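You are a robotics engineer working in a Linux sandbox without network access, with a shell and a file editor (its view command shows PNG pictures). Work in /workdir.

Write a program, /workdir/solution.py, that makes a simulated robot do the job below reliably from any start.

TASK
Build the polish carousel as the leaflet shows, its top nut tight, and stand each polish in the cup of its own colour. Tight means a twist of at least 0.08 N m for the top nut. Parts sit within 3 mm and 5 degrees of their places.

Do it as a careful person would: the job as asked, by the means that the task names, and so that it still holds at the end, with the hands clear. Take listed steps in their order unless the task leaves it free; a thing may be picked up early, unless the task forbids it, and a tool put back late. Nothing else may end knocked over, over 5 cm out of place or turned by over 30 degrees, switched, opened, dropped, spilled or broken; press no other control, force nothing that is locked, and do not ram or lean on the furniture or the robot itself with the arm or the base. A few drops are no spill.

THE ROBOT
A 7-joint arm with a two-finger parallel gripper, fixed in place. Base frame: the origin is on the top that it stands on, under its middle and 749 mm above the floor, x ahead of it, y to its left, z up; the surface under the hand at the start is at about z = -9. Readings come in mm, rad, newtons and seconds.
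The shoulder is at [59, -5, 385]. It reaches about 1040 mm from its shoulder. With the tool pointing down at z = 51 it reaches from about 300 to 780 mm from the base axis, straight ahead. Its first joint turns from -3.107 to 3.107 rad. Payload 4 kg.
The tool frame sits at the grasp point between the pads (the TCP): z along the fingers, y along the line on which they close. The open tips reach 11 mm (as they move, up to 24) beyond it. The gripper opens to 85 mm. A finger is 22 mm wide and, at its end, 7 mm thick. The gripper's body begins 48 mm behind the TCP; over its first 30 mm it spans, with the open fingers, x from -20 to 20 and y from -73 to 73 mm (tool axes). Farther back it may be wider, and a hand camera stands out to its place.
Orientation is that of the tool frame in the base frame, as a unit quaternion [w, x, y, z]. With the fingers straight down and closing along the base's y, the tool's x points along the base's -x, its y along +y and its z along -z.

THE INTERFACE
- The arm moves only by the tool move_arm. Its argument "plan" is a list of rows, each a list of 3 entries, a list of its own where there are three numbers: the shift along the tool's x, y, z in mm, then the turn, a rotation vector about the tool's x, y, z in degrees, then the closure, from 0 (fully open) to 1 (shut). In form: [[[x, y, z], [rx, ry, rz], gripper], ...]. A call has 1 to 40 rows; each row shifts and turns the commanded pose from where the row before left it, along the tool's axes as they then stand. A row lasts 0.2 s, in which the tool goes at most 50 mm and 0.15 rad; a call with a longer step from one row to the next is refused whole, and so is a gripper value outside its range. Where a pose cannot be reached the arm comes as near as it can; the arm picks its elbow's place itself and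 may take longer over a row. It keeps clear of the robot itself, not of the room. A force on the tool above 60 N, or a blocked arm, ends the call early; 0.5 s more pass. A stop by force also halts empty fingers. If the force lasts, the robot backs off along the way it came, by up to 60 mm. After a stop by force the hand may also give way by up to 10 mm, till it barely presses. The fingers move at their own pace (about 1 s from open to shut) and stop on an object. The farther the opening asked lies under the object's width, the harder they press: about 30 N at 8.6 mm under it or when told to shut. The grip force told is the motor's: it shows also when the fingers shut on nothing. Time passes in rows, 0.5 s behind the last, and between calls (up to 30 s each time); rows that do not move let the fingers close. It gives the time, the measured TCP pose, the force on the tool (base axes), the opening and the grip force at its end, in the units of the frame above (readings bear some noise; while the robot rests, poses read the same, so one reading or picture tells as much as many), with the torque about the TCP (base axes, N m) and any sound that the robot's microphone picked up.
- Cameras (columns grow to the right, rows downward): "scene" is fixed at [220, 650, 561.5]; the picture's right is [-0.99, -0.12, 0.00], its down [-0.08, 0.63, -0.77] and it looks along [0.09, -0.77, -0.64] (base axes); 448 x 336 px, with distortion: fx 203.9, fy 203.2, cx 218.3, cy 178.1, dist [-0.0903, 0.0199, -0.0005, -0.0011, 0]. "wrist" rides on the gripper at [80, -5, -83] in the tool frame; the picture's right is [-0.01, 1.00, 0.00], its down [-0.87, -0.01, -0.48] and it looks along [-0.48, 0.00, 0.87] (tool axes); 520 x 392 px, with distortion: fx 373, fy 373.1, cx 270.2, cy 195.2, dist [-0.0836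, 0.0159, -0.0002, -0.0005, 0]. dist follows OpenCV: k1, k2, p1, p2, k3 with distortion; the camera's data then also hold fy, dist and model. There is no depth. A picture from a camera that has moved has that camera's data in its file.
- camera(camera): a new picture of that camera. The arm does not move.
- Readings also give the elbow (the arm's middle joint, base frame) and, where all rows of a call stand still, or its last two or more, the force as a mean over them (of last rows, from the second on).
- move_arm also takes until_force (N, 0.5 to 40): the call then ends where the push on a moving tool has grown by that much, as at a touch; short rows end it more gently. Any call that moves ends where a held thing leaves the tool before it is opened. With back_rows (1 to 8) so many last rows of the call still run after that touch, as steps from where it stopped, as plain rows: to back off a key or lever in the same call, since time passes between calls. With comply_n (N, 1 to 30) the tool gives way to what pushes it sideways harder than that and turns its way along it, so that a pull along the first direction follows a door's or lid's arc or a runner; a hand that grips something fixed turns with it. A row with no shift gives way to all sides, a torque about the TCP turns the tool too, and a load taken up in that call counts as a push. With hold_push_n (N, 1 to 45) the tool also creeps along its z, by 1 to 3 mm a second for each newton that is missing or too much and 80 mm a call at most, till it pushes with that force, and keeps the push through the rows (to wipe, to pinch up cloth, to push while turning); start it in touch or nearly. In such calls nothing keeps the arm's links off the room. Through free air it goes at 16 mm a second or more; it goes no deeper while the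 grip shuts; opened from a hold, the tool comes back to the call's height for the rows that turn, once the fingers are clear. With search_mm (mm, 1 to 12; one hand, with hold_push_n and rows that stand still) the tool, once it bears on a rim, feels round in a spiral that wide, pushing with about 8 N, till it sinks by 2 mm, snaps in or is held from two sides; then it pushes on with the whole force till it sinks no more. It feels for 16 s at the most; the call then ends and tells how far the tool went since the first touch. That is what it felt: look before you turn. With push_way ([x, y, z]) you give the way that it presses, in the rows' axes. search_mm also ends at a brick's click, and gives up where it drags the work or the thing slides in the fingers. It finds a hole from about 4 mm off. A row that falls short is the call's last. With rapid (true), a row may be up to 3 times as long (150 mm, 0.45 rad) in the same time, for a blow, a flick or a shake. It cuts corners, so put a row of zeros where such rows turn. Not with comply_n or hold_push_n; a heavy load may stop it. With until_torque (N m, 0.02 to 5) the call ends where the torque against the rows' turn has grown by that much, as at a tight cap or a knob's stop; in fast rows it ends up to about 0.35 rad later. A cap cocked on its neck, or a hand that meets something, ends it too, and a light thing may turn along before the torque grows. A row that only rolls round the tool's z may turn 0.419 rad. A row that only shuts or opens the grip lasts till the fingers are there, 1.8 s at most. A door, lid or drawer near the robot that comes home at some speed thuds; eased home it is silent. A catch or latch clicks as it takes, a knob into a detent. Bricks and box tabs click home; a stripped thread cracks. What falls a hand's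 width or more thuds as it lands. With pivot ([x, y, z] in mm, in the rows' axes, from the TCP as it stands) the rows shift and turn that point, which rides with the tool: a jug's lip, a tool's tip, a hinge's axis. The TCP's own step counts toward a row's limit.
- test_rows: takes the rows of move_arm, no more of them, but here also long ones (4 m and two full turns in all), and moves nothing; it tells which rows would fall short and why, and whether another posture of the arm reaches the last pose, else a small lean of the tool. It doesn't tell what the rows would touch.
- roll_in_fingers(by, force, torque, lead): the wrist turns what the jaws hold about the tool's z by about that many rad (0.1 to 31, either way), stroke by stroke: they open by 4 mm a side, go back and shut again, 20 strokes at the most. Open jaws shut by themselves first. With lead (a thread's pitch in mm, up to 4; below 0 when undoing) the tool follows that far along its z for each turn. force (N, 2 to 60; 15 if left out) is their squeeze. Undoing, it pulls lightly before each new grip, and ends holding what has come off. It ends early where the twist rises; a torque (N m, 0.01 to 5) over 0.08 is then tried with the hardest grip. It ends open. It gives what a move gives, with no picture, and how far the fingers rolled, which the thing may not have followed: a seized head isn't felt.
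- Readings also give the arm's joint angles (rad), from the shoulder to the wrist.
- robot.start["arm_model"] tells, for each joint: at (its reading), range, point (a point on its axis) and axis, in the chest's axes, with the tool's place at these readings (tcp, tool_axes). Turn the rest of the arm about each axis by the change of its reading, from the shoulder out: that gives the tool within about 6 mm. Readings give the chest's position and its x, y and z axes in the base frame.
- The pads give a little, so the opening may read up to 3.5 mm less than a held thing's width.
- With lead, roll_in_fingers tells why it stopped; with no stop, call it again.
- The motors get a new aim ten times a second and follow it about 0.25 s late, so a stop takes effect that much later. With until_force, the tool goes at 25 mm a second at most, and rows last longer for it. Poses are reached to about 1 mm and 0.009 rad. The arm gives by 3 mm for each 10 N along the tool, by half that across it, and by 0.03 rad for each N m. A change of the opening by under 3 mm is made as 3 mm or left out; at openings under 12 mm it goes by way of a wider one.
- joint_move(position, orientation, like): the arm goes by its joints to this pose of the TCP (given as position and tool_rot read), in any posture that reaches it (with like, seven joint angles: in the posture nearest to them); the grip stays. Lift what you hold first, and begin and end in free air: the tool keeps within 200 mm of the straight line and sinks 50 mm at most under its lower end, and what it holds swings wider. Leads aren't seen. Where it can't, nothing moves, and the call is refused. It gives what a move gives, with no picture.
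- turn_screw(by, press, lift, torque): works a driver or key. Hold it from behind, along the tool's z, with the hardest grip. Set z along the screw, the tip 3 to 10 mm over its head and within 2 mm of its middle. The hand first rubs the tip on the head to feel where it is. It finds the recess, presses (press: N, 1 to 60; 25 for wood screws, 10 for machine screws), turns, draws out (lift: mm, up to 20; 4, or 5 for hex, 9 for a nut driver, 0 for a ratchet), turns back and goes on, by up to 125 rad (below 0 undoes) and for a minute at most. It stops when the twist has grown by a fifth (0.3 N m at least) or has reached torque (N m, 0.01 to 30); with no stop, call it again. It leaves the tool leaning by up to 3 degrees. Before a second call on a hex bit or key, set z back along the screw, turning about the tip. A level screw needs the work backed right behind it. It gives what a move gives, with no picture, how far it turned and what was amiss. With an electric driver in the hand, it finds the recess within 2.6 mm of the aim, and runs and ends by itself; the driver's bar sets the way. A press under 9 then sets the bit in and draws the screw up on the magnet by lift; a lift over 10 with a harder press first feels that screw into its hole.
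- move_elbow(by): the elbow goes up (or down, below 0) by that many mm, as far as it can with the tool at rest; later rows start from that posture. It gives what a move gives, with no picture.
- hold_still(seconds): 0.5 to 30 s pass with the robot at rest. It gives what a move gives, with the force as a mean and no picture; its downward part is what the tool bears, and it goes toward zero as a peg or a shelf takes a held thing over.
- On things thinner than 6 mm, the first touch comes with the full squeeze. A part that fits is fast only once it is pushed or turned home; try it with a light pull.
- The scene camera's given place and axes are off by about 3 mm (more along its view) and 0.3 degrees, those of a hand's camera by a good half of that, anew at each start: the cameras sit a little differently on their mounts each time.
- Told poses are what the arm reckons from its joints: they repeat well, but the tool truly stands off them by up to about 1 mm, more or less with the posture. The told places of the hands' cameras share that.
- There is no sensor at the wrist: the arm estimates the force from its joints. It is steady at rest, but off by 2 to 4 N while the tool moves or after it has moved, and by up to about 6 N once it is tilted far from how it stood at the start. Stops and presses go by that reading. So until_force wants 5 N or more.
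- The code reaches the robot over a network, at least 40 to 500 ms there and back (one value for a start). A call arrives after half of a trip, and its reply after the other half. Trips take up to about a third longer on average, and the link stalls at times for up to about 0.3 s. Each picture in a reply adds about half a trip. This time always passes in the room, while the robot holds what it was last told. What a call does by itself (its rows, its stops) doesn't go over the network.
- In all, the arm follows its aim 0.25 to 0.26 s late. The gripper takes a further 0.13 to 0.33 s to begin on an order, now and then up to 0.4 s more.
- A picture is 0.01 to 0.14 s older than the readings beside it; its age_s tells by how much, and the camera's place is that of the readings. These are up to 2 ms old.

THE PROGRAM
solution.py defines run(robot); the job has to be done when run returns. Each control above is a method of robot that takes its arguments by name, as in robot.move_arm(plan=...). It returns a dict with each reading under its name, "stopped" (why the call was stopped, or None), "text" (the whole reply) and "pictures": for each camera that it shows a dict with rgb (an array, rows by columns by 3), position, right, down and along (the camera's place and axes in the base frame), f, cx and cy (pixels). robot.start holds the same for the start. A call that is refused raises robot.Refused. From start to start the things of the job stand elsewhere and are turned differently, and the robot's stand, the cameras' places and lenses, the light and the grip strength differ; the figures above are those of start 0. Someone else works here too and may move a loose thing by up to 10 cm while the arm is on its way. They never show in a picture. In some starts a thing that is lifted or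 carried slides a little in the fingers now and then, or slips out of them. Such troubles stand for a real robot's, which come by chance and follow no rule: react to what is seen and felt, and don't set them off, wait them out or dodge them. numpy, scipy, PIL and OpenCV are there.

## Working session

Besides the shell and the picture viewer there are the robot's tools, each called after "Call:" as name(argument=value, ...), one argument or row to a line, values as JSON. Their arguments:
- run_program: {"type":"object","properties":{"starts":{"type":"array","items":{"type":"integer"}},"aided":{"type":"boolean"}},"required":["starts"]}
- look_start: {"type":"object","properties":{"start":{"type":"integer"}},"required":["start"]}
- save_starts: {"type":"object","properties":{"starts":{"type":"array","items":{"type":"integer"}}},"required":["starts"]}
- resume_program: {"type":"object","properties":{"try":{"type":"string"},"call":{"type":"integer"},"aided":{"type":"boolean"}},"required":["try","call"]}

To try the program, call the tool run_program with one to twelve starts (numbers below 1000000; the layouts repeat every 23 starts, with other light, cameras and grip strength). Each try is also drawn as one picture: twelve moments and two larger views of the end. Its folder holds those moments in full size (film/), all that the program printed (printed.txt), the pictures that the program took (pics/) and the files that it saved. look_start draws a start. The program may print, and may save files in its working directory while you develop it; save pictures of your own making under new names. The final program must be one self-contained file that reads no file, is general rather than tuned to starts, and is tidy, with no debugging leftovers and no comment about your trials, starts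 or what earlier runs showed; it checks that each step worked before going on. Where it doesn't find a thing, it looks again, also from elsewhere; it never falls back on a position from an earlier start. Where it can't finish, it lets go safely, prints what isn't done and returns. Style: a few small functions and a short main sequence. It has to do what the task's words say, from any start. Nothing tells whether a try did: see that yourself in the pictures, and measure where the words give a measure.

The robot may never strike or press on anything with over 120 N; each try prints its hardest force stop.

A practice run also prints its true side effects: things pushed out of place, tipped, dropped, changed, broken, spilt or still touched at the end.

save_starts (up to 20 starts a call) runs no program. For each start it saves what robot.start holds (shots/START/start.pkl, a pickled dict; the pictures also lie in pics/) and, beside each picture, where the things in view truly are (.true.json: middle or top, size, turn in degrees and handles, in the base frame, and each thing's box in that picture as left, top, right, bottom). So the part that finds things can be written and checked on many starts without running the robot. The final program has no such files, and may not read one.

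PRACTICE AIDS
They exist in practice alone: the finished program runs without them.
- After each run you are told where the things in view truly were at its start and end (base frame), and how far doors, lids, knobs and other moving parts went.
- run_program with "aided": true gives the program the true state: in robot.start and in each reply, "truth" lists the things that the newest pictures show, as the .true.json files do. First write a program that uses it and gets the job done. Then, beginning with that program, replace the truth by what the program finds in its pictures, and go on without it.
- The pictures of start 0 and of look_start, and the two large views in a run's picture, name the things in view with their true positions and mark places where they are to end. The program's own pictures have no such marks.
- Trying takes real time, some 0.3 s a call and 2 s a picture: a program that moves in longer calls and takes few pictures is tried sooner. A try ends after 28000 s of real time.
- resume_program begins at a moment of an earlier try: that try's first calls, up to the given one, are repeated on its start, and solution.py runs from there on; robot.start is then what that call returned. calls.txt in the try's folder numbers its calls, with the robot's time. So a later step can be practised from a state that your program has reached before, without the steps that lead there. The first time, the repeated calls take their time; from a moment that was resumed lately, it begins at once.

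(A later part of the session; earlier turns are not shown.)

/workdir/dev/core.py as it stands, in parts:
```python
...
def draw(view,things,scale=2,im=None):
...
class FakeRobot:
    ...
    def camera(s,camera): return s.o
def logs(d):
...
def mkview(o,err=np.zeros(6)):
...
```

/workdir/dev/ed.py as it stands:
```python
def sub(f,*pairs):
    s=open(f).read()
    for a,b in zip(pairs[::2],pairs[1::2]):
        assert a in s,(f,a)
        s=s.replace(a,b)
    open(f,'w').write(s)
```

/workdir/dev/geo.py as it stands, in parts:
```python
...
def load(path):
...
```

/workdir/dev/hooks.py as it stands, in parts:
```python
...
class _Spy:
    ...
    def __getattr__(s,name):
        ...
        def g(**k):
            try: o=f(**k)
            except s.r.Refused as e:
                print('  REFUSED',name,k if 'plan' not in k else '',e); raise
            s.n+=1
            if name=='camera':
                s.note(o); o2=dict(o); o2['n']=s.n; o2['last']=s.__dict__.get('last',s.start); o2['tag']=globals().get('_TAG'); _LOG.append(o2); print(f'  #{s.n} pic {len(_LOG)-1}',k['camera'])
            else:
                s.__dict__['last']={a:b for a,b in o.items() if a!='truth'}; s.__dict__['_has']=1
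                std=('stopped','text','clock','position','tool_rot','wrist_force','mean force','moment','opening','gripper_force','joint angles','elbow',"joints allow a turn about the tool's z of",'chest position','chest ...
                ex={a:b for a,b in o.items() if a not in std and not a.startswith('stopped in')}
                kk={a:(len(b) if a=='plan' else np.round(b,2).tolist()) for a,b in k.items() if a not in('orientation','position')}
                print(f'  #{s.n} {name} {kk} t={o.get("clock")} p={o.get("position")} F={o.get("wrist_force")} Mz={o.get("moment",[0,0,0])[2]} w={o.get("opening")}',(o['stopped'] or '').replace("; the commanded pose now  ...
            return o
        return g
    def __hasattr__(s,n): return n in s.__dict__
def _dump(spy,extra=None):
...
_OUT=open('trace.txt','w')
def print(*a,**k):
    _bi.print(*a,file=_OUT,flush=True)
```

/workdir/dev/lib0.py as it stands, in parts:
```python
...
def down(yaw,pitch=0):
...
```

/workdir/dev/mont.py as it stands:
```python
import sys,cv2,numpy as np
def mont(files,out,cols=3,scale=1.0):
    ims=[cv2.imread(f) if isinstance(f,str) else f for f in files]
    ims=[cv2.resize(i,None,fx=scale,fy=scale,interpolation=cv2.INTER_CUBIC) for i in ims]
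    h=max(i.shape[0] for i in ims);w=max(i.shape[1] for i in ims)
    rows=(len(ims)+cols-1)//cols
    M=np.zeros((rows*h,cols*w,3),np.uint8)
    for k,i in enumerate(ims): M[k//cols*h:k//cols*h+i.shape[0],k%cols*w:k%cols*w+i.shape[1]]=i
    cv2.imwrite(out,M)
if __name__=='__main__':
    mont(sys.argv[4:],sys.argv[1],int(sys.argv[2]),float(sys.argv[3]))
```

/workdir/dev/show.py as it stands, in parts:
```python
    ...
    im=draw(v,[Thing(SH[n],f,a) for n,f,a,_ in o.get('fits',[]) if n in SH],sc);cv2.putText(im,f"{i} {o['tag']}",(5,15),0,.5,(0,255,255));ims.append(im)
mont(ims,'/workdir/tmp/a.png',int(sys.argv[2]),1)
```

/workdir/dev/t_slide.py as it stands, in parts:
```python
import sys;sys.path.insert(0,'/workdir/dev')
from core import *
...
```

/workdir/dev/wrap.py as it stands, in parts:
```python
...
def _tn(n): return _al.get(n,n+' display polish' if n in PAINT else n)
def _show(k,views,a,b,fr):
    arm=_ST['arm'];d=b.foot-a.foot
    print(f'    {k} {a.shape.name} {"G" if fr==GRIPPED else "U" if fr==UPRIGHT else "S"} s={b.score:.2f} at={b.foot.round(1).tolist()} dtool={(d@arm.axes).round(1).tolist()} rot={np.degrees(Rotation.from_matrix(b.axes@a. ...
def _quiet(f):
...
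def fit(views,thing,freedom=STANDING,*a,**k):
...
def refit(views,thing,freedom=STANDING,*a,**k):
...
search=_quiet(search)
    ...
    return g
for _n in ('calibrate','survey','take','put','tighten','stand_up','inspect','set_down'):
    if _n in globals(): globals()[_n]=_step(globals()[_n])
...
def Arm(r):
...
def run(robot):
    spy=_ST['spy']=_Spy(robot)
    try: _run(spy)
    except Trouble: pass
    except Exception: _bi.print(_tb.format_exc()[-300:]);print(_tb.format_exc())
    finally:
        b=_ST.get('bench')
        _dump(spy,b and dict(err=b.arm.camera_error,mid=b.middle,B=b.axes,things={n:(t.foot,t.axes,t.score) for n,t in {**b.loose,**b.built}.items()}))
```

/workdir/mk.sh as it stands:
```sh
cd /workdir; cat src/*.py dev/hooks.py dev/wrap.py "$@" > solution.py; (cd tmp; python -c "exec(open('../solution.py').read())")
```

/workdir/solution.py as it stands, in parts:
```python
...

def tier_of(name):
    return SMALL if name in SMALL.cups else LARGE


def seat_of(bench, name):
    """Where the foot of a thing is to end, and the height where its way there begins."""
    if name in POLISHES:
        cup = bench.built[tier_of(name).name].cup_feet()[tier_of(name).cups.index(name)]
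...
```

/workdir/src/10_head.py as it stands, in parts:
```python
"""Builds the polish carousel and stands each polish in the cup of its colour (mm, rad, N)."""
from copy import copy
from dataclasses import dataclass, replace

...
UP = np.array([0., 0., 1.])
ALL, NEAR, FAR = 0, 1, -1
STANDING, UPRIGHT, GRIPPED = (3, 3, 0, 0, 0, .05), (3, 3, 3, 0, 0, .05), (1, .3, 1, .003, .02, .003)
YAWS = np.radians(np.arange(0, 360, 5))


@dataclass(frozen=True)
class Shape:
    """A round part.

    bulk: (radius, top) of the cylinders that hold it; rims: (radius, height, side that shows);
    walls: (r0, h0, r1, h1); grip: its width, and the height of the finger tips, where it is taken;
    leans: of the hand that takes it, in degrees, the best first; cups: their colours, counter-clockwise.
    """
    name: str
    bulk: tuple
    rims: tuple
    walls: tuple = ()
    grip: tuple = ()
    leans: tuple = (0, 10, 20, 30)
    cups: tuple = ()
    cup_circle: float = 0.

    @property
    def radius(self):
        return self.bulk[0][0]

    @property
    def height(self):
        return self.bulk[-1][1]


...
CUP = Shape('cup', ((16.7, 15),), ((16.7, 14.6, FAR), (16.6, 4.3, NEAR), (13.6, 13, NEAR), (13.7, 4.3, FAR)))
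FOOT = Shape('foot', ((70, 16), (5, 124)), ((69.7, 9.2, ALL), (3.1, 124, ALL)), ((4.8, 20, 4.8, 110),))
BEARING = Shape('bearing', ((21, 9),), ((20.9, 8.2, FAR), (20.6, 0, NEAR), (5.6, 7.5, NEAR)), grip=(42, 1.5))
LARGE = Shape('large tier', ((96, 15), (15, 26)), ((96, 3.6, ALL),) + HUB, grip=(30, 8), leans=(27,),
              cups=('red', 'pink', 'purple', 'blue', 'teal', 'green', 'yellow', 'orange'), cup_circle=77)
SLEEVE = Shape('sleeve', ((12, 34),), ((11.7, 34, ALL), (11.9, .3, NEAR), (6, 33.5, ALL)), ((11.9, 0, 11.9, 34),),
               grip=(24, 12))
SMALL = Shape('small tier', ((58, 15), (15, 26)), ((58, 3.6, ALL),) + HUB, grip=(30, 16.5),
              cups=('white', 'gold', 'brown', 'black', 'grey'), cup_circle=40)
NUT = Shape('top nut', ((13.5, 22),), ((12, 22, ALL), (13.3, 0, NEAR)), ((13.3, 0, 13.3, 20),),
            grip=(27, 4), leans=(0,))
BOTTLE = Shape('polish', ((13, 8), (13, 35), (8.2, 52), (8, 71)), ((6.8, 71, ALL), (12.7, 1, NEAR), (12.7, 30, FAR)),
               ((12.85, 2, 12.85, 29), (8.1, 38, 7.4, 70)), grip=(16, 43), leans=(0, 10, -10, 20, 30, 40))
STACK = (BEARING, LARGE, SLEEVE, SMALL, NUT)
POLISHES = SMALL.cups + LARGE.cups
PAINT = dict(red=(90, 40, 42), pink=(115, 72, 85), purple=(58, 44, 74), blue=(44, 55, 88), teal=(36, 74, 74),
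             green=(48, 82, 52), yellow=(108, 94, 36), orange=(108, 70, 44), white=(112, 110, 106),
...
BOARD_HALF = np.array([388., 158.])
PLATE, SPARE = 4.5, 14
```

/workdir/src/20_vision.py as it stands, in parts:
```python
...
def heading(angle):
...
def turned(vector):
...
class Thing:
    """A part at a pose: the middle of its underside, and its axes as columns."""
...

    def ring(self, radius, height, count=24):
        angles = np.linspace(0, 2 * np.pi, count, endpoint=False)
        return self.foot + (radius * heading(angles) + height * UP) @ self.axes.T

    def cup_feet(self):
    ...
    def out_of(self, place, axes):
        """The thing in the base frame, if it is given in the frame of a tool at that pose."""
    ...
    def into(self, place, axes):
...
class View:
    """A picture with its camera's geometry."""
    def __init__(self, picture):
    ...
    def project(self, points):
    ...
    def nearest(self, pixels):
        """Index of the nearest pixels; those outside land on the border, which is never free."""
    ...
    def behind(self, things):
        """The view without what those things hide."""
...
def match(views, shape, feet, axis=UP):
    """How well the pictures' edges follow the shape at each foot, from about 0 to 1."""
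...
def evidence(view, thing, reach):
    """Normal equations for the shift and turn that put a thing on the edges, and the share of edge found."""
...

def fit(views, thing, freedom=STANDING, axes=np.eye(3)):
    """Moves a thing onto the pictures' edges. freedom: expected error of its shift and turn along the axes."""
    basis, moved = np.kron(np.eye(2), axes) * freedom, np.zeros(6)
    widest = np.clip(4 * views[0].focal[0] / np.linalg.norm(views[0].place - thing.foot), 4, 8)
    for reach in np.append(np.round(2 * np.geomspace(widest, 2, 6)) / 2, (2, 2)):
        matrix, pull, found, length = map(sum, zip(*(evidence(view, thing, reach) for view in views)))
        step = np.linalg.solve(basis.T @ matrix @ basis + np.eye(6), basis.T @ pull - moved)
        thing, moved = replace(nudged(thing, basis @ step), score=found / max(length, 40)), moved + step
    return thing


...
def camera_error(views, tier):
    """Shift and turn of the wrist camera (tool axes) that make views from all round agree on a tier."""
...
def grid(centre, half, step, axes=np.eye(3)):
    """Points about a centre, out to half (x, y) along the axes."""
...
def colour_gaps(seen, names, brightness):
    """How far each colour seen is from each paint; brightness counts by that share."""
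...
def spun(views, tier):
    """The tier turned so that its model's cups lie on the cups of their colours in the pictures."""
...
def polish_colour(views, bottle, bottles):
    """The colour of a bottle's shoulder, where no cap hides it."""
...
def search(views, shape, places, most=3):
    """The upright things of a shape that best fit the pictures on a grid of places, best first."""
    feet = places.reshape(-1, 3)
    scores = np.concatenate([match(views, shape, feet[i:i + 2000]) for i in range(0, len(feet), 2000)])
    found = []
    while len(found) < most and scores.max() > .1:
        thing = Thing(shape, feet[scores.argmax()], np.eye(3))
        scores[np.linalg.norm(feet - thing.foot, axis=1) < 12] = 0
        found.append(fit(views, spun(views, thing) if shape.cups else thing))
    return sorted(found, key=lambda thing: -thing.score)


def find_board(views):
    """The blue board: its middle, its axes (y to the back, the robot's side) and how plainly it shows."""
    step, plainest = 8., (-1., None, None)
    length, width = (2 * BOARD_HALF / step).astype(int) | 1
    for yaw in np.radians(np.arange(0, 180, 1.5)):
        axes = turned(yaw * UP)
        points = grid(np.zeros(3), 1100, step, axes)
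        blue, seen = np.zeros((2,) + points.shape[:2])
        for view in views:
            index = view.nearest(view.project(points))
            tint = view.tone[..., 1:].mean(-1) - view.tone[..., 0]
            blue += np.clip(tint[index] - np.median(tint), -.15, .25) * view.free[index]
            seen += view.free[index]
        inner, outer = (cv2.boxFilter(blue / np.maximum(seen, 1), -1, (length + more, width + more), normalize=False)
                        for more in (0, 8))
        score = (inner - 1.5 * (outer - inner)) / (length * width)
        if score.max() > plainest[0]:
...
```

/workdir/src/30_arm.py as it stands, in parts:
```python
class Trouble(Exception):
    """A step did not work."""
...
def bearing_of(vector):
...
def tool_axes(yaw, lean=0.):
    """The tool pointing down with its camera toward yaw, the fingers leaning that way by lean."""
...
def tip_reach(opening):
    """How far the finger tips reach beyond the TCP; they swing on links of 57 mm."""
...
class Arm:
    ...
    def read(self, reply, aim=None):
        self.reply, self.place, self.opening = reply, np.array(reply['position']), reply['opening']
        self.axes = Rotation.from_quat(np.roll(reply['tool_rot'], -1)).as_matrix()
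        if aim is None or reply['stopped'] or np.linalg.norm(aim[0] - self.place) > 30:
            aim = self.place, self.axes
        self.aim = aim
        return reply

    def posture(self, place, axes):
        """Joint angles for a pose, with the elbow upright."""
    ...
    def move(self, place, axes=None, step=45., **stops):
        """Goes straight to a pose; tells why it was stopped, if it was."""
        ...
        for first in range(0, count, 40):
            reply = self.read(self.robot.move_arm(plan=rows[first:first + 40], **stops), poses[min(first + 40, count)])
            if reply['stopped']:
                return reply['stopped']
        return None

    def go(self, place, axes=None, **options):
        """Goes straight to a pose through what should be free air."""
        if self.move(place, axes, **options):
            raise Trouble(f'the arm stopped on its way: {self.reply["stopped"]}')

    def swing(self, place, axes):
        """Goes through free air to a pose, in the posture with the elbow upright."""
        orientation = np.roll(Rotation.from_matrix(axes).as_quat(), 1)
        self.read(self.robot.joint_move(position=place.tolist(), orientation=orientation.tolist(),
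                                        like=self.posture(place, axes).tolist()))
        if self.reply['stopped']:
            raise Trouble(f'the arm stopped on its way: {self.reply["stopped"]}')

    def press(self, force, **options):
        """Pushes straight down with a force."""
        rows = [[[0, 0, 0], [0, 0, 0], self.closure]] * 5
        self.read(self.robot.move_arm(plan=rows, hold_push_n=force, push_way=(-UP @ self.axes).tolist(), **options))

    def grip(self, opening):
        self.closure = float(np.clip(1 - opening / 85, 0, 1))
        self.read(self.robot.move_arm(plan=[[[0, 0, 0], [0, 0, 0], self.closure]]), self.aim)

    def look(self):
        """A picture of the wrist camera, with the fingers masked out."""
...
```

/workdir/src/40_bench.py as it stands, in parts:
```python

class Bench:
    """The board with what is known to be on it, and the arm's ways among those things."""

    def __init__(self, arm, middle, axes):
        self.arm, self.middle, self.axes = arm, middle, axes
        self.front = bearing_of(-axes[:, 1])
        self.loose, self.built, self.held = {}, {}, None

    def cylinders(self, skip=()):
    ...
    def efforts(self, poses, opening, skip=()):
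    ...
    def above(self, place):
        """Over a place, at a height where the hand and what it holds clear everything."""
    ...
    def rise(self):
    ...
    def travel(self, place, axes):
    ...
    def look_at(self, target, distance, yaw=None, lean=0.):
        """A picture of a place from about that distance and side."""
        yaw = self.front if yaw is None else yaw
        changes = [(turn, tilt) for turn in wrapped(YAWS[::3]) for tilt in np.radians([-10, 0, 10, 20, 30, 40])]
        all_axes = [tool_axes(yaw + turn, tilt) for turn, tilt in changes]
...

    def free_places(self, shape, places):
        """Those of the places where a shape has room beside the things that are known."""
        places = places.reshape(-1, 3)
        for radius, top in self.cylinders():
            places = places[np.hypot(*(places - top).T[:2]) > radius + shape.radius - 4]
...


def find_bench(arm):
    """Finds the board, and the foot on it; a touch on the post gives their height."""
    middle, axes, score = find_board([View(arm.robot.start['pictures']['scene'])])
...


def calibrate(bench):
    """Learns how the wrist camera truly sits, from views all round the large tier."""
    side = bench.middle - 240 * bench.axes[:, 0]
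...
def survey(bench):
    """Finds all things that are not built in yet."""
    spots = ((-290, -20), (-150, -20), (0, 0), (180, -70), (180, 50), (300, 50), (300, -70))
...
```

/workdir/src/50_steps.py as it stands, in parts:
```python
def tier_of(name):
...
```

```bash
cd /workdir; grep -h REFUSED runs/0*/trace.txt | cut -c1-200 | head -5; cat > dev/t_conf.py <<'E'
import sys;sys.path.insert(0,'/workdir/dev')
from core import *
SH={s.name:s for s in STACK+(FOOT,BOTTLE,CUP)}
R={}
order=[s.name for s in STACK]+list(POLISHES)
def front(v,t,things):
    d=lambda x:np.hypot(*(x.foot-v.place)[:2])
    return v.behind([x for x in things if x is not t and d(x)<d(t)-5 and x.foot[2]+x.shape.height>t.foot[2]+25 and x.shape is not FOOT])
for d in sys.argv[1:]:
    L=logs(d);lg=L['log'];E=L['extra']
    T={n:Thing(SH.get(n,BOTTLE),f,a) for n,(f,a,s) in E['things'].items()}
    for k,name in enumerate(order):
        o=[o for o in lg if o['tag']=='put '+name][1];v=mkview(o,E['err'])
        built=[T[n] for n in order[:k+1]]
        for n in order[k:]:
            if n==name or (k<5 and n==order[k+1]) or (k>=5 and tier_of(n) is tier_of(name)):
                t=T[n]
                if t.shape.cups and n==name: t=replace(t,axes=o['fits'][0][2])
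                s=fit([front(v,t,built)],t)
                R.setdefault((t.shape.name,n==name),[]).append((s.score,np.linalg.norm(s.foot-t.foot),match([front(v,t,built)],t.shape,s.foot[None])[0]))
    vs=[mkview(o,E['err']) for o in lg if o['tag']=='survey'][:7]
    b=Bench(None,E['mid'],E['B']);b.built['foot']=T['foot']
    places = grid(b.middle, BOARD_HALF, 2.5, b.axes);r=[]
    for shape in (LARGE, SMALL, BEARING, SLEEVE, NUT):
        f=search(vs, shape, b.free_places(shape, places));b.loose[shape.name]=f[0];r.append([round(float(x.score),2) for x in f[:2]])
    f=search(vs,BOTTLE,b.free_places(BOTTLE,places),30);bs=[]
    for x in f:
        if all(np.linalg.norm(x.foot-y.foot)>23 for y in bs):bs.append(x)
    print(r,[round(float(x.score),2) for x in bs[11:15]])
np.set_printoptions(precision=2,suppress=True,linewidth=200)
for n,r in R.items(): print(n,len(r),np.min(r,0),np.median(r,0),np.max(r,0))
E
time python dev/t_conf.py runs/018_start1{06,07,08,09,10}
```

```text
[[0.61, 0.21], [0.62, 0.19], [0.74, 0.23], [0.7, 0.41], [0.74, 0.34]] [0.5, 0.5, 0.23, 0.22]
[[0.7, 0.21], [0.69, 0.21], [0.75, 0.27], [0.7, 0.38], [0.7, 0.4]] [0.5, 0.49, 0.21, 0.19]
[[0.61, 0.17], [0.64, 0.18], [0.78, 0.21], [0.64, 0.41], [0.61, 0.35]] [0.5, 0.47, 0.18, 0.17]
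[[0.5, 0.19], [0.59, 0.14], [0.74, 0.22], [0.66, 0.41], [0.61, 0.33]] [0.45, 0.44, 0.31, 0.21]
[[0.52, 0.14], [0.58, 0.2], [0.78, 0.22], [0.63, 0.39], [0.56, 0.37]] [0.42, 0.4, 0.21, 0.19]
('bearing', True) 5 [0.51 0.52 0.32] [0.58 0.92 0.45] [0.6  1.39 0.45]
('large tier', False) 5 [ 0.06  0.12 -0.  ] [0.06 0.22 0.02] [0.09 0.58 0.04]
('large tier', True) 5 [0.6  0.34 0.64] [0.62 0.78 0.66] [0.64 1.47 0.69]
('sleeve', False) 5 [ 0.13  0.07 -0.02] [0.14 0.7  0.11] [0.21 1.25 0.22]
('sleeve', True) 5 [0.48 0.09 0.53] [0.51 0.99 0.55] [0.55 1.18 0.57]
('small tier', False) 5 [0.09 0.05 0.  ] [0.1  0.27 0.02] [0.11 0.44 0.06]
('small tier', True) 5 [0.53 0.18 0.59] [0.59 0.44 0.62] [0.61 1.23 0.62]
('top nut', False) 5 [0.2  0.94 0.02] [0.23 1.47 0.09] [0.27 1.65 0.21]
('top nut', True) 5 [0.4  0.18 0.47] [0.43 0.72 0.5 ] [0.44 1.07 0.58]
('polish', False) 195 [ 0.    0.   -0.02] [0.19 0.88 0.15] [0.57 7.59 0.69]
('polish', True) 65 [0.19 0.21 0.28] [0.47 0.96 0.6 ] [0.59 2.27 0.87]
real	0m55.225s
user	0m54.713s
sys	0m0.700s
```

```bash
cd /workdir; cat > dev/t_conf.py <<'E'
import sys;sys.path.insert(0,'/workdir/dev')
from core import *
SH={s.name:s for s in STACK+(FOOT,BOTTLE,CUP)}
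R={};ims=[]
CAP=replace(BOTTLE,rims=BOTTLE.rims[:1],walls=BOTTLE.walls[1:])
order=[s.name for s in STACK]+list(POLISHES)
def front(v,t,things):
    d=lambda x:np.hypot(*(x.foot-v.place)[:2])
    return v.behind([x for x in things if x is not t and d(x)<d(t)-5 and x.foot[2]+x.shape.height>t.foot[2]+25 and x.shape is not FOOT])
for d in sys.argv[1:]:
    L=logs(d);lg=L['log'];E=L['extra']
    T={n:Thing(SH.get(n,BOTTLE),f,a) for n,(f,a,s) in E['things'].items()}
    for k,name in enumerate(order):
        if k<5: continue
        o=[o for o in lg if o['tag']=='put '+name][1];v=mkview(o,E['err'])
        built=[T[n] for n in order[:k+1]]
        for n in order[k:]:
            if tier_of(n) is tier_of(name):
                t=replace(T[n],shape=CAP);w=front(v,t,built)
                s=fit([w],t);ln=evidence(w,s,2)[3]
                if ln>120 or n==name:
                    R.setdefault((t.shape.name,n==name),[]).append((s.score,np.linalg.norm(s.foot-t.foot),match([w],t.shape,s.foot[None])[0],ln))
                    im=draw(w,[s],1);cv2.putText(im,f'{n} {s.score:.2f}',(5,15),0,.5,(0,255,255));ims.append((n==name,s.score,im))
np.set_printoptions(precision=2,suppress=True,linewidth=200)
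for n,r in R.items(): print(n,len(r),np.percentile(r,[0,5,50,95,100],axis=0).T)
a=sorted([x for x in ims if x[0]],key=lambda x:x[1])[:4]+sorted([x for x in ims if not x[0]],key=lambda x:-x[1])[:2]
mont([x[2] for x in a],'/workdir/tmp/a.png',3,1)
E
time python dev/t_conf.py runs/018_start1{06,07,08,09,10}
```

```text
('polish', True) 65 [[  0.08   0.11   0.62   0.77   0.81]
 [  0.17   0.37   1.02   2.67   3.62]
 [ -0.01   0.13   0.7    0.93   0.94]
 [ 89.72 120.67 142.27 143.5  143.84]]
('polish', False) 66 [[  0.04   0.05   0.17   0.28   0.32]
 [  0.23   0.34   1.05   2.23   3.11]
 [ -0.28  -0.25  -0.01   0.38   0.41]
 [120.55 121.49 138.87 143.57 143.71]]
real	0m3.923s
user	0m4.025s
sys	0m0.096s
```

View /workdir/tmp/a.png

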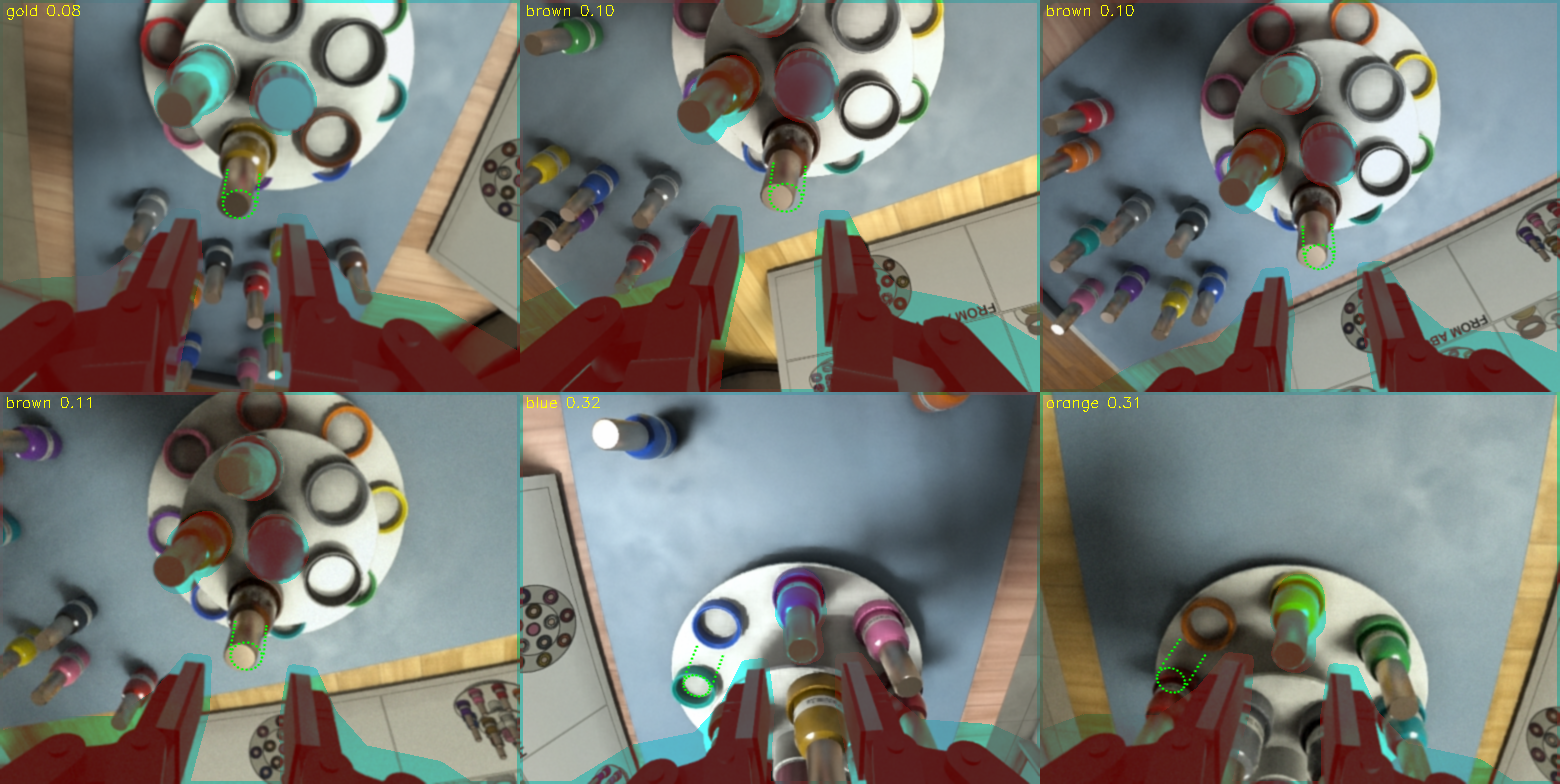

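```bash
cd /workdir; sed -i 's/s=fit(\[w\],t)/s=refit([w],t)/' dev/t_conf.py; python dev/t_conf.py runs/018_start1{06,07,08,09,10}; sed 's/^CAP=.*/CAP=BOTTLE/; s/ln>120/ln>230/' dev/t_conf.py > tmp/t2.py; python tmp/t2.py runs/018_start1{06,07,08,09,10}; ls dev
```

```text
('polish', True) 65 [[  0.41   0.46   0.62   0.77   0.81]
 [  0.17   0.42   1.23   3.99   4.43]
 [  0.48   0.57   0.71   0.93   0.94]
 [ 89.72 120.67 142.28 143.5  143.84]]
('polish', False) 51 [[  0.1    0.14   0.23   0.35   0.4 ]
 [  0.43   1.5    5.     7.02   8.2 ]
 [ -0.25  -0.19   0.04   0.39   0.4 ]
 [120.55 124.58 136.61 143.39 143.92]]
('polish', True) 65 [[  0.27   0.33   0.47   0.59   0.6 ]
 [  0.21   0.24   1.14   3.93   4.14]
 [  0.38   0.45   0.62   0.72   0.87]
 [138.74 211.22 311.49 326.11 329.55]]
('polish', False) 61 [[  0.22   0.22   0.27   0.33   0.34]
 [  0.47   0.84   3.91   6.71   7.77]
 [  0.08   0.16   0.29   0.38   0.58]
 [234.1  243.   300.42 326.43 327.66]]
bundle.py
collect.py
core.py
ed.py
geo.py
hooks.py
lib0.py
mont.py
show.py
t_conf.py
t_slide.py
t_survey.py
wrap.py
x1.py
zoom.py
```

```bash
cd /workdir; cp -r src src_v1; python - <<'E'
import sys;sys.path.insert(0,'dev')
from ed import sub
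sub('src/10_head.py',
"from copy import copy\n","from contextlib import suppress\nfrom copy import copy\n",
"STANDING, UPRIGHT, GRIPPED = (3, 3, 0, 0, 0, .05), (3, 3, 3, 0, 0, .05), (1, .3, 1, .003, .02, .003)","STANDING, UPRIGHT = (3, 3, 0, 0, 0, .05), (3, 3, 3, 0, 0, .05)",
"cups: their colours, counter-clockwise.\n","cups: their colours, counter-clockwise;\n    least: the score that tells it from other things on the board.\n",
"    cup_circle: float = 0.\n","    cup_circle: float = 0.\n    least: float = .33\n",
"grip=(24, 12))","grip=(24, 12), least=.47)",
"grip=(27, 4), leans=(0,))","grip=(27, 4), leans=(0,), least=.47)",
"STACK = (BEARING, LARGE, SLEEVE, SMALL, NUT)\nPOLISHES = SMALL.cups + LARGE.cups\n",
"CAP = replace(BOTTLE, rims=BOTTLE.rims[:1], walls=BOTTLE.walls[1:])\nSTACK = (BEARING, LARGE, SLEEVE, SMALL, NUT)\nPOLISHES = SMALL.cups + LARGE.cups\nSHAPES = {shape.name: shape for shape in STACK} | dict.fromkeys(POLISHES, BOTTLE)\n",
"PLATE, SPARE = 4.5, 14","CUP_FLOOR, PITCH, TORQUE, SPARE_OPENING = 4.5, 1.25, .16, 14")
sub('src/20_vision.py',
"""    def ring(self, radius""","""    @property
    def top(self):
        return self.foot + self.shape.height * self.axes[:, 2]

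    def ring(self, radius""",
"""def fit(views, thing, freedom=STANDING, axes=np.eye(3)):
    \"\"\"Moves a thing onto the pictures' edges. freedom: expected error of its shift and turn along the axes.\"\"\"
    basis, moved = np.kron(np.eye(2), axes) * freedom, np.zeros(6)""","""def fit(views, thing, freedom=STANDING):
    \"\"\"Moves a thing onto the pictures' edges. freedom: the expected error of its shift and turn.\"\"\"
    basis, moved = np.diag(freedom), np.zeros(6)""",
"    return sorted(found, key=lambda thing: -thing.score)","""    plain = []
    for thing in sorted(found, key=lambda thing: -thing.score):
        if thing.score > shape.least and all(np.linalg.norm(thing.foot - other.foot) > 23 for other in plain):
            plain.append(thing)
    return plain""",
"that best fit the pictures on a grid of places, best first","that the pictures show on a grid of places, the plainest first")
sub('src/30_arm.py',
"""        if aim is None or reply['stopped'] or np.linalg.norm(aim[0] - self.place) > 30:
            aim = self.place, self.axes
        self.aim = aim
        return reply
""","""        self.force = np.array(reply['wrist_force'])
        if aim is None or reply['stopped'] or np.linalg.norm(aim[0] - self.place) > 40:
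            aim = self.place, self.axes
        self.aim = aim
        return reply['stopped']

    def call(self, control, aim=None, **arguments):
        \"\"\"Runs a control of the robot; tells why it was stopped, if it was.\"\"\"
        try:
            return self.read(control(**arguments), aim)
        except self.robot.Refused as refusal:
            raise Trouble(f'the robot refused: {refusal}') from refusal
""",
"self.reply, self.place, self.opening = reply, np.array(reply['position']), reply['opening']","self.place, self.opening = np.array(reply['position']), reply['opening']",
"""            reply = self.read(self.robot.move_arm(plan=rows[first:first + 40], **stops), poses[min(first + 40, count)])
            if reply['stopped']:
                return reply['stopped']
""","""            last = min(first + 40, count)
            if stopped := self.call(self.robot.move_arm, poses[last], plan=rows[first:last], **stops):
                return stopped
""",
"""        if self.move(place, axes, **options):
            raise Trouble(f'the arm stopped on its way: {self.reply["stopped"]}')""","""        if stopped := self.move(place, axes, **options):
            raise Trouble(stopped)""",
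"""        self.read(self.robot.joint_move(position=place.tolist(), orientation=orientation.tolist(),
                                        like=self.posture(place, axes).tolist()))
        if self.reply['stopped']:
            raise Trouble(f'the arm stopped on its way: {self.reply["stopped"]}')""","""        if stopped := self.call(self.robot.joint_move, position=place.tolist(), orientation=orientation.tolist(),
                                like=self.posture(place, axes).tolist()):
            raise Trouble(stopped)""",
"""    def press(self, force, **options):
        \"\"\"Pushes straight down with a force.\"\"\"
        rows = [[[0, 0, 0], [0, 0, 0], self.closure]] * 5
        self.read(self.robot.move_arm(plan=rows, hold_push_n=force, push_way=(-UP @ self.axes).tolist(), **options))
""","""    def feel_around(self):
        \"\"\"Presses lightly down and feels for a hole.\"\"\"
        rows = [[[0, 0, 0], [0, 0, 0], self.closure]] * 5
        self.call(self.robot.move_arm, plan=rows, hold_push_n=10, search_mm=4, push_way=(-UP @ self.axes).tolist())

    def screw(self, angle):
        return self.call(self.robot.roll_in_fingers, by=angle, force=20, torque=TORQUE, lead=PITCH)
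""",
"self.read(self.robot.move_arm(plan=[[[0, 0, 0], [0, 0, 0], self.closure]]), self.aim)\n","""self.call(self.robot.move_arm, self.aim, plan=[[[0, 0, 0], [0, 0, 0], self.closure]])

    def holds(self, width):
        return -6 < self.opening - width < 3
""")
E
python - <<'E'
import pickle
s=pickle.load(open('/workdir/shots/0/start.pkl','rb'));print({k:(v if k not in('pictures','arm_model','text') else '') for k,v in s.items()})
E
grep -h 'w=' runs/018_start1{06,07,08,09,10}/trace.txt | grep joint_move | sed 's/.*w=\([0-9]*\)\..*/\1/' | sort -n | uniq -c | tr '\n' ' '
```

```text
{'stopped': None, 'text': '', 'clock': 0.0, 'position': [461.3, -221.3, 353.4], 'tool_rot': [0.0, 0.0, 1.0, 0.0], 'wrist_force': [0.0, 0.0, 0.0], 'moment': [0.0, 0.0, 0.0], 'opening': 85.0, 'gripper_force': 0.1, 'joint angles': [-0.173, 0.419, 0.494, 1.541, -0.206, 1.232, -2.443], 'elbow': [230.0, -36.0, 768.1], 'chest position': [0.2, -0.0, 384.9], 'chest axes': [[1.0, 0.0001, 0.0], [-0.0001, 1.0, 0.0], [0.0, 0.0, 1.0]], 'pictures': '', 'arm_model': ''}
      5 0      53 15      12 16       2 17       3 18       2 22       2 23       1 24       4 26       3 27       4 28      15 29      54 30       8 38       2 40       5 41       2 43       8 44       7 50       2 55       4 56      22 84      38 85 
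```

```bash
cd /workdir; sed -i 's/self.opening - width < 3/self.opening - width < 5/' src/30_arm.py; python - <<'E'
s=open('src/40_bench.py').read()
s=s[:s.index('def find_bench')]
s=s.replace('''    def __init__(self, arm, middle, axes):
        self.arm, self.middle, self.axes = arm, middle, axes
        self.front = bearing_of(-axes[:, 1])
        self.loose, self.built, self.held = {}, {}, None
''','''    def __init__(self, arm):
        self.arm, self.middle, self.axes = arm, np.zeros(3), np.eye(3)
        self.loose, self.built = {}, {}
        self.held = self.taken_at = None
        self.surveyed, self.troubles = False, 0

    @property
    def front(self):
        return bearing_of(-self.axes[:, 1])

    @property
    def post(self):
        return self.built[FOOT.name].foot

    def outward(self, place):
        return bearing_of(place - self.arm.shoulder)

    def seat(self, name):
        """Where the foot of a thing is to end."""
        if name in POLISHES:
            return self.built[tier_of(name).name].cup_feet()[tier_of(name).cups.index(name)] + CUP_FLOOR * UP
        below = STACK[:STACK.index(SHAPES[name])]
        return self.post + (FOOT.bulk[0][1] + sum(shape.height for shape in below)) * UP

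    def mouth(self, name):
        """Where the way into a thing's seat begins: the rim of its cup, or the tip of the post."""
        return self.seat(name) + (CUP.height - CUP_FLOOR) * UP if name in POLISHES else self.built[FOOT.name].top
''')
s=s.replace('''

class Bench:''','''

def tier_of(name):
    return SMALL if name in SMALL.cups else LARGE


class Bench:''')
s=s.replace('''        """A picture of a place from about that distance and side."""
        yaw = self.front if yaw is None else yaw
''','''        """A picture of a place from about that distance and side; from another side if troubles repeat."""
        yaw = (self.front if yaw is None else yaw) + SIDES[self.troubles]
''')
s=s.replace('''    def free_places(self, shape, places):
        """Those of the places where a shape has room beside the things that are known."""
        places = places.reshape(-1, 3)
''','''    def feel_top(self, top):
        """The height of what stands at about that place, by a touch with the shut fingers."""
        self.rise()
        self.arm.grip(0)
        place = top + tip_reach(0) * UP
        self.travel(place + 12 * UP, tool_axes(self.outward(top)))
        touched = self.arm.move(place - 10 * UP, step=.8, until_force=7)
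        height = self.arm.place[2] - tip_reach(0)
        self.rise()
        self.arm.grip(85)
        if not touched:
            raise Trouble('the fingers felt nothing there')
        return height

    def unhidden(self, views, thing):
        """The views without what the rest of the carousel hides of a thing."""
        others = [other for other in self.built.values() if other.shape is not FOOT]
        return [view.behind([other for other in others if np.linalg.norm(other.top - view.place)
                             < np.linalg.norm(thing.top - view.place) - 8]) for view in views]

    def free_places(self, shape):
        """The places on the board where a shape has room beside the things that are known."""
        places = grid(self.middle, BOARD_HALF, 2.5, self.axes).reshape(-1, 3)
''')
open('src/40_bench.py','w').write(s.rstrip()+'\n')
import sys;sys.path.insert(0,'dev')
from ed import sub
sub('src/10_head.py',"YAWS = np.radians(np.arange(0, 360, 5))\n","YAWS = np.radians(np.arange(0, 360, 5))\nSIDES = (0., 0., 1.1, -1.1)\n")
E
cat > src/45_find.py <<'E'


def find_one(views, shape, places):
    found = search(views, shape, places)
    if not found:
        raise Trouble(f'the {shape.name} is not in sight')
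    return found[0]


def find_bench(bench):
    """Finds the board, and the foot on it; a touch on the post gives their height."""
    arm = bench.arm
    arm.go(np.append(arm.place[:2], 330))
    if bench.troubles:
        aside = (-1) ** bench.troubles * .4 * bench.troubles
        arm.swing(400 * heading(aside) + 400 * UP, tool_axes(aside))
    bench.middle, bench.axes = find_board(View(arm.robot.camera(camera='scene')['pictures']['scene']))
    arm.go(bench.middle + 330 * UP)
    views = [bench.look_at(bench.middle, 340)]
    foot = refit(views, find_one(views, FOOT, grid(bench.middle + 7 * UP, 130, 2)), UPRIGHT)
    bench.middle[2] = foot.foot[2] = bench.feel_top(foot.top) - FOOT.height
    bench.built[FOOT.name] = foot


def calibrate(bench):
    """Learns how the wrist camera truly sits, from views all round the large tier."""
    side = bench.middle - 240 * bench.axes[:, 0]
    views = [bench.look_at(side, 400)]
    if bench.troubles:
        views.append(bench.look_at(2 * bench.middle - side, 400))
    tier = find_one(views, LARGE, bench.free_places(LARGE))
    for turn, distance, lean in ((-2, 230, 0), (0, 230, .45), (2, 230, 0)):
        views.append(bench.look_at(tier.foot, distance, bench.outward(tier.foot) + turn, lean))
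        if refit(views[-1:], tier).score < LARGE.least:
            raise Trouble('the large tier is not where it was')
    bench.arm.camera_error = camera_error(views, tier)


def in_seat(bench, views, name):
    """Tells whether the views show a thing in its seat, and notes it."""
    shape, seat = SHAPES[name], bench.seat(name)
    guess = Thing(CAP if shape is BOTTLE else shape, seat, np.eye(3))
    views = bench.unhidden(views, guess)
    seen = refit(views, spun(views, guess) if shape.cups else guess)
    bench.built.pop(name, None)
    if seen.score > .38 and np.linalg.norm(seen.foot - seat) < (6 if shape is BOTTLE else 3):
        bench.built[name] = Thing(shape, seat, seen.axes)
    return name in bench.built


def inspect(bench):
    """Looks all round the carousel: where it stands, how its tiers are turned and which cups are filled."""
    bench.rise()
    bench.arm.grip(85)
    views = [bench.look_at(bench.post + 50 * UP, 290, bench.outward(bench.post) + turn, .15) for turn in (-2, 0, 2)]
    base = bench.built.get(LARGE.name, bench.built[FOOT.name])
    shift = find_one(bench.unhidden(views, base), base.shape, grid(base.foot, 110, 2.5)).foot - base.foot
    for name in [FOOT.name] + [shape.name for shape in STACK if shape.name in bench.built]:
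        thing = replace(bench.built[name], foot=bench.built[name].foot + shift)
        if thing.shape.cups:
            clear = bench.unhidden(views, thing)
            thing = refit(clear, spun(clear, thing))
        bench.built[name] = thing
    if NUT.name in bench.built:
        for name in POLISHES:
            in_seat(bench, views, name)


def name_polishes(views, bottles, names, before):
    """Tells which bottle is which by their colours, and by where they stood before."""
    if not bottles or not names:
        return {}
    gaps = colour_gaps([polish_colour(views, bottle, bottles) for bottle in bottles], names, .5)
    gaps -= [[.05 * (name in before and np.linalg.norm(before[name].foot - bottle.foot) < 8) for name in names]
             for bottle in bottles]
    return {names[j]: bottles[i] for i, j in zip(*linear_sum_assignment(gaps))}


def survey(bench):
    """Finds all things that are not built in yet."""
    spots = ((-290, -20), (-150, -20), (0, 0), (180, -70), (180, 50), (300, 50), (300, -70))
    views = [bench.look_at(bench.middle + bench.axes @ [x, y, 0], 350).behind(bench.built.values()) for x, y in spots]
    before, bench.loose = bench.loose, {}
    for shape in (LARGE, SMALL, BEARING, NUT, SLEEVE):
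        if shape.name not in bench.built:
            bench.loose.update(zip([shape.name], search(views, shape, bench.free_places(shape))))
    names = [name for name in POLISHES if name not in bench.built]
    bottles = search(views, BOTTLE, bench.free_places(BOTTLE), 2 * len(names) + 4)
    bench.loose.update(name_polishes(views, bottles[:len(names)], names, before))
    missing = [name for name in SHAPES if name not in bench.built and name not in bench.loose]
    if missing and bench.troubles < 2:
        raise Trouble(f'not in sight: {", ".join(missing)}')
    bench.surveyed = True
E
cat > src/50_steps.py <<'E'


def grasp_offset(shape, lean):
    """Where a thing's foot lies in the tool frame when it is taken with that lean."""
    width, tips = shape.grip
    slant = np.sin(lean)
    crossing = np.array([-14 * slant, 0, tip_reach(width)])
    return crossing - (tips + (11 - 14 * abs(slant)) * abs(slant)) * tool_axes(0., lean)[2]


def placing_efforts(bench, name, all_axes, offset):
    skip = [name] if name in POLISHES else [name, *bench.built]
    poses = [(bench.seat(name) - axes @ offset, axes) for axes in all_axes]
    return bench.efforts(poses, SHAPES[name].grip[0] + SPARE_OPENING, skip)


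def choose_grasp(bench, name):
    """The tool's axes and the foot's place in the tool frame that suit best for both taking and placing."""
    thing, options = bench.loose[name], []
    opening = thing.shape.grip[0] + SPARE_OPENING
    for rank, lean in enumerate(np.radians(thing.shape.leans)):
        offset, all_axes = grasp_offset(thing.shape, lean), [tool_axes(yaw, lean) for yaw in YAWS]
        taking = bench.efforts([(thing.foot - axes @ offset, axes) for axes in all_axes], opening, [name])
        placing = placing_efforts(bench, name, all_axes, offset)
        if thing.shape.cups:
            placing = np.roll(placing, round((bearing_of(thing.axes[:, 0]) - bench.front) / YAWS[1]))
        else:
            placing[:] = placing.min()
        options += [(a + b + .4 * rank, axes, offset) for a, b, axes in zip(taking, placing, all_axes) if max(a, b) < 10]
    if not options:
        raise Trouble('there is no room to take it')
    return min(options, key=lambda option: option[0])[1:]


def seen_again(bench, name):
    """Takes a close look at a loose thing and notes where it stands."""
    thing = refit([bench.arm.look()], bench.loose[name])
    if thing.score < .3:
        raise Trouble('it is not where it was')
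    bench.loose[name] = thing
    return thing


def take(bench, name):
    arm, width = bench.arm, SHAPES[name].grip[0]
    axes, offset = choose_grasp(bench, name)
    arm.grip(width + SPARE_OPENING)
    bench.travel(bench.loose[name].foot - axes @ offset + 55 * UP, axes)
    place = seen_again(bench, name).foot - axes @ offset
    arm.go(place + 35 * UP, axes)
    arm.go(place, axes, step=5, until_force=8)
    thing = seen_again(bench, name)
    if np.linalg.norm(thing.foot - axes @ offset - place) > 2:
        arm.go(thing.foot - axes @ offset, axes)
    arm.grip(width - 10)
    bench.held, bench.taken_at = bench.loose.pop(name).into(arm.place, arm.axes), arm.aim
    if not arm.holds(width):
        raise Trouble('the fingers did not get it')


def carry_over(bench, name):
    """Brings the held thing over its seat, and looks how it hangs and where the seat lies."""
    arm, held = bench.arm, bench.held
    all_axes = [turned((bench.front + yaw) * UP) @ held.axes.T for yaw in YAWS]
    axes = all_axes[0 if held.shape.cups else placing_efforts(bench, name, all_axes, held.foot).argmin()]
    bench.travel(bench.mouth(name) + 25 * UP - axes @ held.foot, axes)
    view = arm.look()
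    hanging = fit([view], held.out_of(arm.place, arm.axes))
    bench.held = hanging.into(arm.place, arm.axes)
    if held.shape in (BOTTLE, BEARING):
        base = bench.built[tier_of(name).name if name in POLISHES else FOOT.name]
        base = refit(bench.unhidden([view.behind([hanging])], base), base)
        if base.score < .28:
            raise Trouble(f'the {base.shape.name} is not where it was')
        bench.built[base.shape.name] = base


def lower(bench, name):
    """Lowers the held thing into its seat; the bearing and the nut only get started on the post."""
    arm, offset = bench.arm, bench.arm.aim[1] @ bench.held.foot
    seat, mouth = bench.seat(name) - offset, bench.mouth(name) - offset
    arm.go(mouth + 4 * UP, step=8)
    for _ in range(3):
        arm.move(np.append(arm.aim[0][:2], seat[2] - 4), step=3, until_force=8)
        if arm.place[2] < (mouth[2] - 2.5 if bench.held.shape in (BEARING, NUT) else seat[2] + 2):
            return arm.go(np.append(arm.aim[0][:2], arm.place[2]))
        arm.feel_around()
    raise Trouble('it did not go in')


def release(bench):
    arm = bench.arm
    arm.grip(max(arm.opening, bench.held.shape.grip[0]) + SPARE_OPENING)
    bench.held = None
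    arm.go(arm.aim[0] + 55 * UP, step=15)


def push_down(arm, goal):
    """Pushes down to a place in short steps, each of which undoes the arm's drift and its drag to the side."""
    resting = arm.force
    for _ in range(40):
        force, left = arm.force - resting, arm.place[2] - goal[2]
        if left < 0 or force[2] > 48:
            break
        aside = (goal - arm.place + .5 * force) * [.8, .8, 0]
        if arm.move(arm.aim[0] + aside - min(left + 2, 4) * UP, step=4.5):
            break


def push_home(bench):
    """Pushes the tight bearing down the post with the finger tips, one on each side of it.

    Flat tips start it square; for the last stretch the hand leans, so that the post passes the palm.
    """
    arm, home = bench.arm, bench.seat(LARGE.name)
    start = bench.mouth(BEARING.name) + 10 * UP
    bench.travel(start + tip_reach(18) * UP, tool_axes(bench.outward(home)))
    arm.grip(18)
    for lean, corner, goal in ((0, 0, home + 44 * UP), (.55, -10, home)):
        axes = tool_axes(bench.outward(home), lean)
        tips = axes @ [corner, 0, tip_reach(18)]
        arm.go(start - tips, axes)
        push_down(arm, goal - tips + .6 * UP)
        left = arm.place[2] + tips[2] - home[2]
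        start = home + (left + 6) * UP
        arm.go(start - tips, axes, step=6)
    if left > 2:
        raise Trouble('it did not go home')


def tighten(bench):
    """Screws the nut down the post until it is tight, and feels that it is all the way down."""
    arm, seat, width = bench.arm, bench.seat(NUT.name), NUT.grip[0]
    axes = tool_axes(bench.outward(seat))
    arm.grip(width + SPARE_OPENING)
    bench.travel(seat + 6 * UP - axes @ grasp_offset(NUT, 0.), axes)
    arm.grip(width - 10)
    stops = (arm.screw(angle) for angle in (16, 12, 12, 4)) if arm.holds(width) else ()
    tight = 'torque asked' in next(filter(None, stops), '')
    if tight:
        arm.grip(width - 10)
        arm.go(arm.aim[0], arm.aim[1] @ turned(.08 * UP))
    arm.grip(width + SPARE_OPENING)
    if not tight or abs(bench.feel_top(seat + NUT.height * UP) - seat[2] - NUT.height) > 2:
        raise Trouble('it is not tight on its seat')


def confirm(bench, name):
    """Makes sure that a thing sits in its seat, from other sides too if the first look leaves a doubt."""
    if in_seat(bench, [bench.arm.look()], name):
        return
    bench.rise()
    bench.arm.grip(85)
    seat = bench.seat(name)
    side = bearing_of(seat - bench.post) if name in POLISHES else bench.outward(seat)
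    if not in_seat(bench, [bench.look_at(seat, 280, side + turn) for turn in (-.7, .7)], name):
        raise Trouble('it is not in its seat')


def let_go(bench):
    """Stands what the hand still holds back where it came from, unless it is stuck, and takes the hand clear."""
    arm = bench.arm
    if bench.held:
        with suppress(Trouble):
            if arm.holds(bench.held.shape.grip[0]):
                arm.go(bench.above(arm.aim[0]), step=5, until_force=10)
                place, axes = bench.taken_at
                bench.travel(place + 25 * UP, axes)
                arm.move(place - 2 * UP, step=3, until_force=8)
        release(bench)
    bench.rise()
E
cat > src/60_main.py <<'E'


def build_in(bench, name):
    """Brings a thing to its seat and checks that it sits there."""
    if not bench.surveyed:
        inspect(bench)
        survey(bench)
    if name in bench.loose:
        take(bench, name)
        carry_over(bench, name)
        lower(bench, name)
        if name == NUT.name:
            bench.arm.screw(3)
        release(bench)
    if name == BEARING.name:
        push_home(bench)
        inspect(bench)
    if name == NUT.name:
        tighten(bench)
        inspect(bench)
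    confirm(bench, name)


def attempt(step, bench, *names):
    """Tries a step a few times; after a trouble it lets go and looks at everything anew."""
    for bench.troubles in range(len(SIDES)):
        try:
            step(bench, *names)
            return True
        except Trouble as trouble:
            print(step.__name__, *names, '-', trouble)
            bench.surveyed = False
            with suppress(Trouble):
                let_go(bench)
    return False


def fill(bench):
    """Stands the polishes in their cups, and goes round once more for any that a last look misses."""
    for _ in range(2):
        if names := [name for name in POLISHES if name not in bench.built]:
            for name in names:
                attempt(build_in, bench, name)
            attempt(inspect, bench)


def run(robot):
    bench = Bench(Arm(robot))
    if attempt(find_bench, bench) and attempt(calibrate, bench):
        if all(attempt(build_in, bench, shape.name) for shape in STACK):
            fill(bench)
    attempt(let_go, bench)
    missing = [name for name in SHAPES if name not in bench.built]
    print(f'Not done: {", ".join(missing)}.' if missing else 'The carousel is built, tight and filled.')
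E
python - <<'E'
import sys;sys.path.insert(0,'/workdir/dev')
from ed import sub
s=open('src/20_vision.py').read()
s=s[:s.index('def find_board')]+'''def find_board(view):
    """The blue board: its middle and its axes, with y to the back, which is the robot's side."""
    step, options = 8., []
    length, width = (2 * BOARD_HALF / step).astype(int) | 1
    tint = view.tone[..., 1:].mean(-1) - view.tone[..., 0]
    blue = np.clip(tint - np.median(tint), -.15, .25) * view.free
    for yaw in np.radians(np.arange(0, 180, 1.5)):
        points = grid(np.zeros(3), 1100, step, turned(yaw * UP))
        plan = blue[view.nearest(view.project(points))]
        inner, outer = (cv2.boxFilter(plan, -1, (length + more, width + more), normalize=False) for more in (0, 8))
        score = inner - 1.5 * (outer - inner)
        options.append((score.max(), points.reshape(-1, 3)[score.argmax()].copy(), turned(yaw * UP)))
    _, middle, axes = max(options, key=lambda option: option[0])
    return middle, axes if middle @ axes[:, 1] < 0 else axes * [-1, -1, 1]
'''
open('src/20_vision.py','w').write(s)
sub('dev/wrap.py','"G" if fr==GRIPPED else ','',
"('calibrate','survey','take','put','tighten','stand_up','inspect','set_down')","('find_bench','calibrate','survey','take','carry_over','lower','release','push_home','confirm','let_go','tighten','stand_up','inspect','set_down')",
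"def print(*a,**k):\n","def print(*a,**k):\n    if str(a[0]).startswith('Not done'): _bi.print(*a)\n",
"        b=_ST.get('bench')\n","        b=_ST.get('bench')\n        for m in _NOTES[:6]: _bi.print(m)\n")
sub('dev/hooks.py',"_LOG=[]\n","_LOG=[];_NOTES=[]\n",
"""print(f'  #{s.n} pic {len(_LOG)-1}',k['camera'])
""","""print(f'  #{s.n} pic {len(_LOG)-1}',k['camera'])
                tag=(o2['tag'] or '').split(' ',1)
                if tag[0] in('take','carry_over') and 'truth' in o:
                    t=[t for t in o['truth'] if t['name']==_tn(tag[1])];a=_ST['arm']
                    loc=(np.array(t[0]['centre'])-a.place)@a.axes if t else None
                    if tag[0]=='take': s.__dict__['loc']=loc
                    elif t and s.__dict__.get('loc') is not None:
                        d=loc-s.loc;print('      INHAND',d.round(1),t[0].get('tilt',0))
                        if np.hypot(d[0],d[2])>2 or t[0].get('tilt',0)>2: _NOTES.append(f'#{s.n} slid {tag[1]} {d.round(1)} tilt {t[0].get("tilt",0)}')
""",
"                kk={a","                if 'heard' in o: _NOTES.append(f'#{s.n} {_TAG} heard {o[\"heard\"]}')\n                if 'search_mm' in k: _NOTES.append(f'#{s.n} {_TAG} spiral')\n                kk={a")
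E
sh mk.sh; python - <<'E'
import sys;sys.path.insert(0,'/workdir/dev')
from core import *
s=pickle.load(open('/workdir/shots/0/start.pkl','rb'));t=time.time();print(find_board(View(s['pictures']['scene'])),time.time()-t)
E
```

```text
(array([526.0874452 , 118.79393924,   0.        ]), array([[-0.70710678, -0.70710678,  0.        ],
       [ 0.70710678, -0.70710678,  0.        ],
       [ 0.        ,  0.        ,  1.        ]])) 0.5059304237365723Traceback (most recent call last):
  File "<stdin>", line 20, in <module>
  File "/workdir/dev/ed.py", line 4, in sub
    assert a in s,(f,a)
           ^^^^^^
AssertionError: ('dev/wrap.py', 'def print(*a,**k):\n')
```

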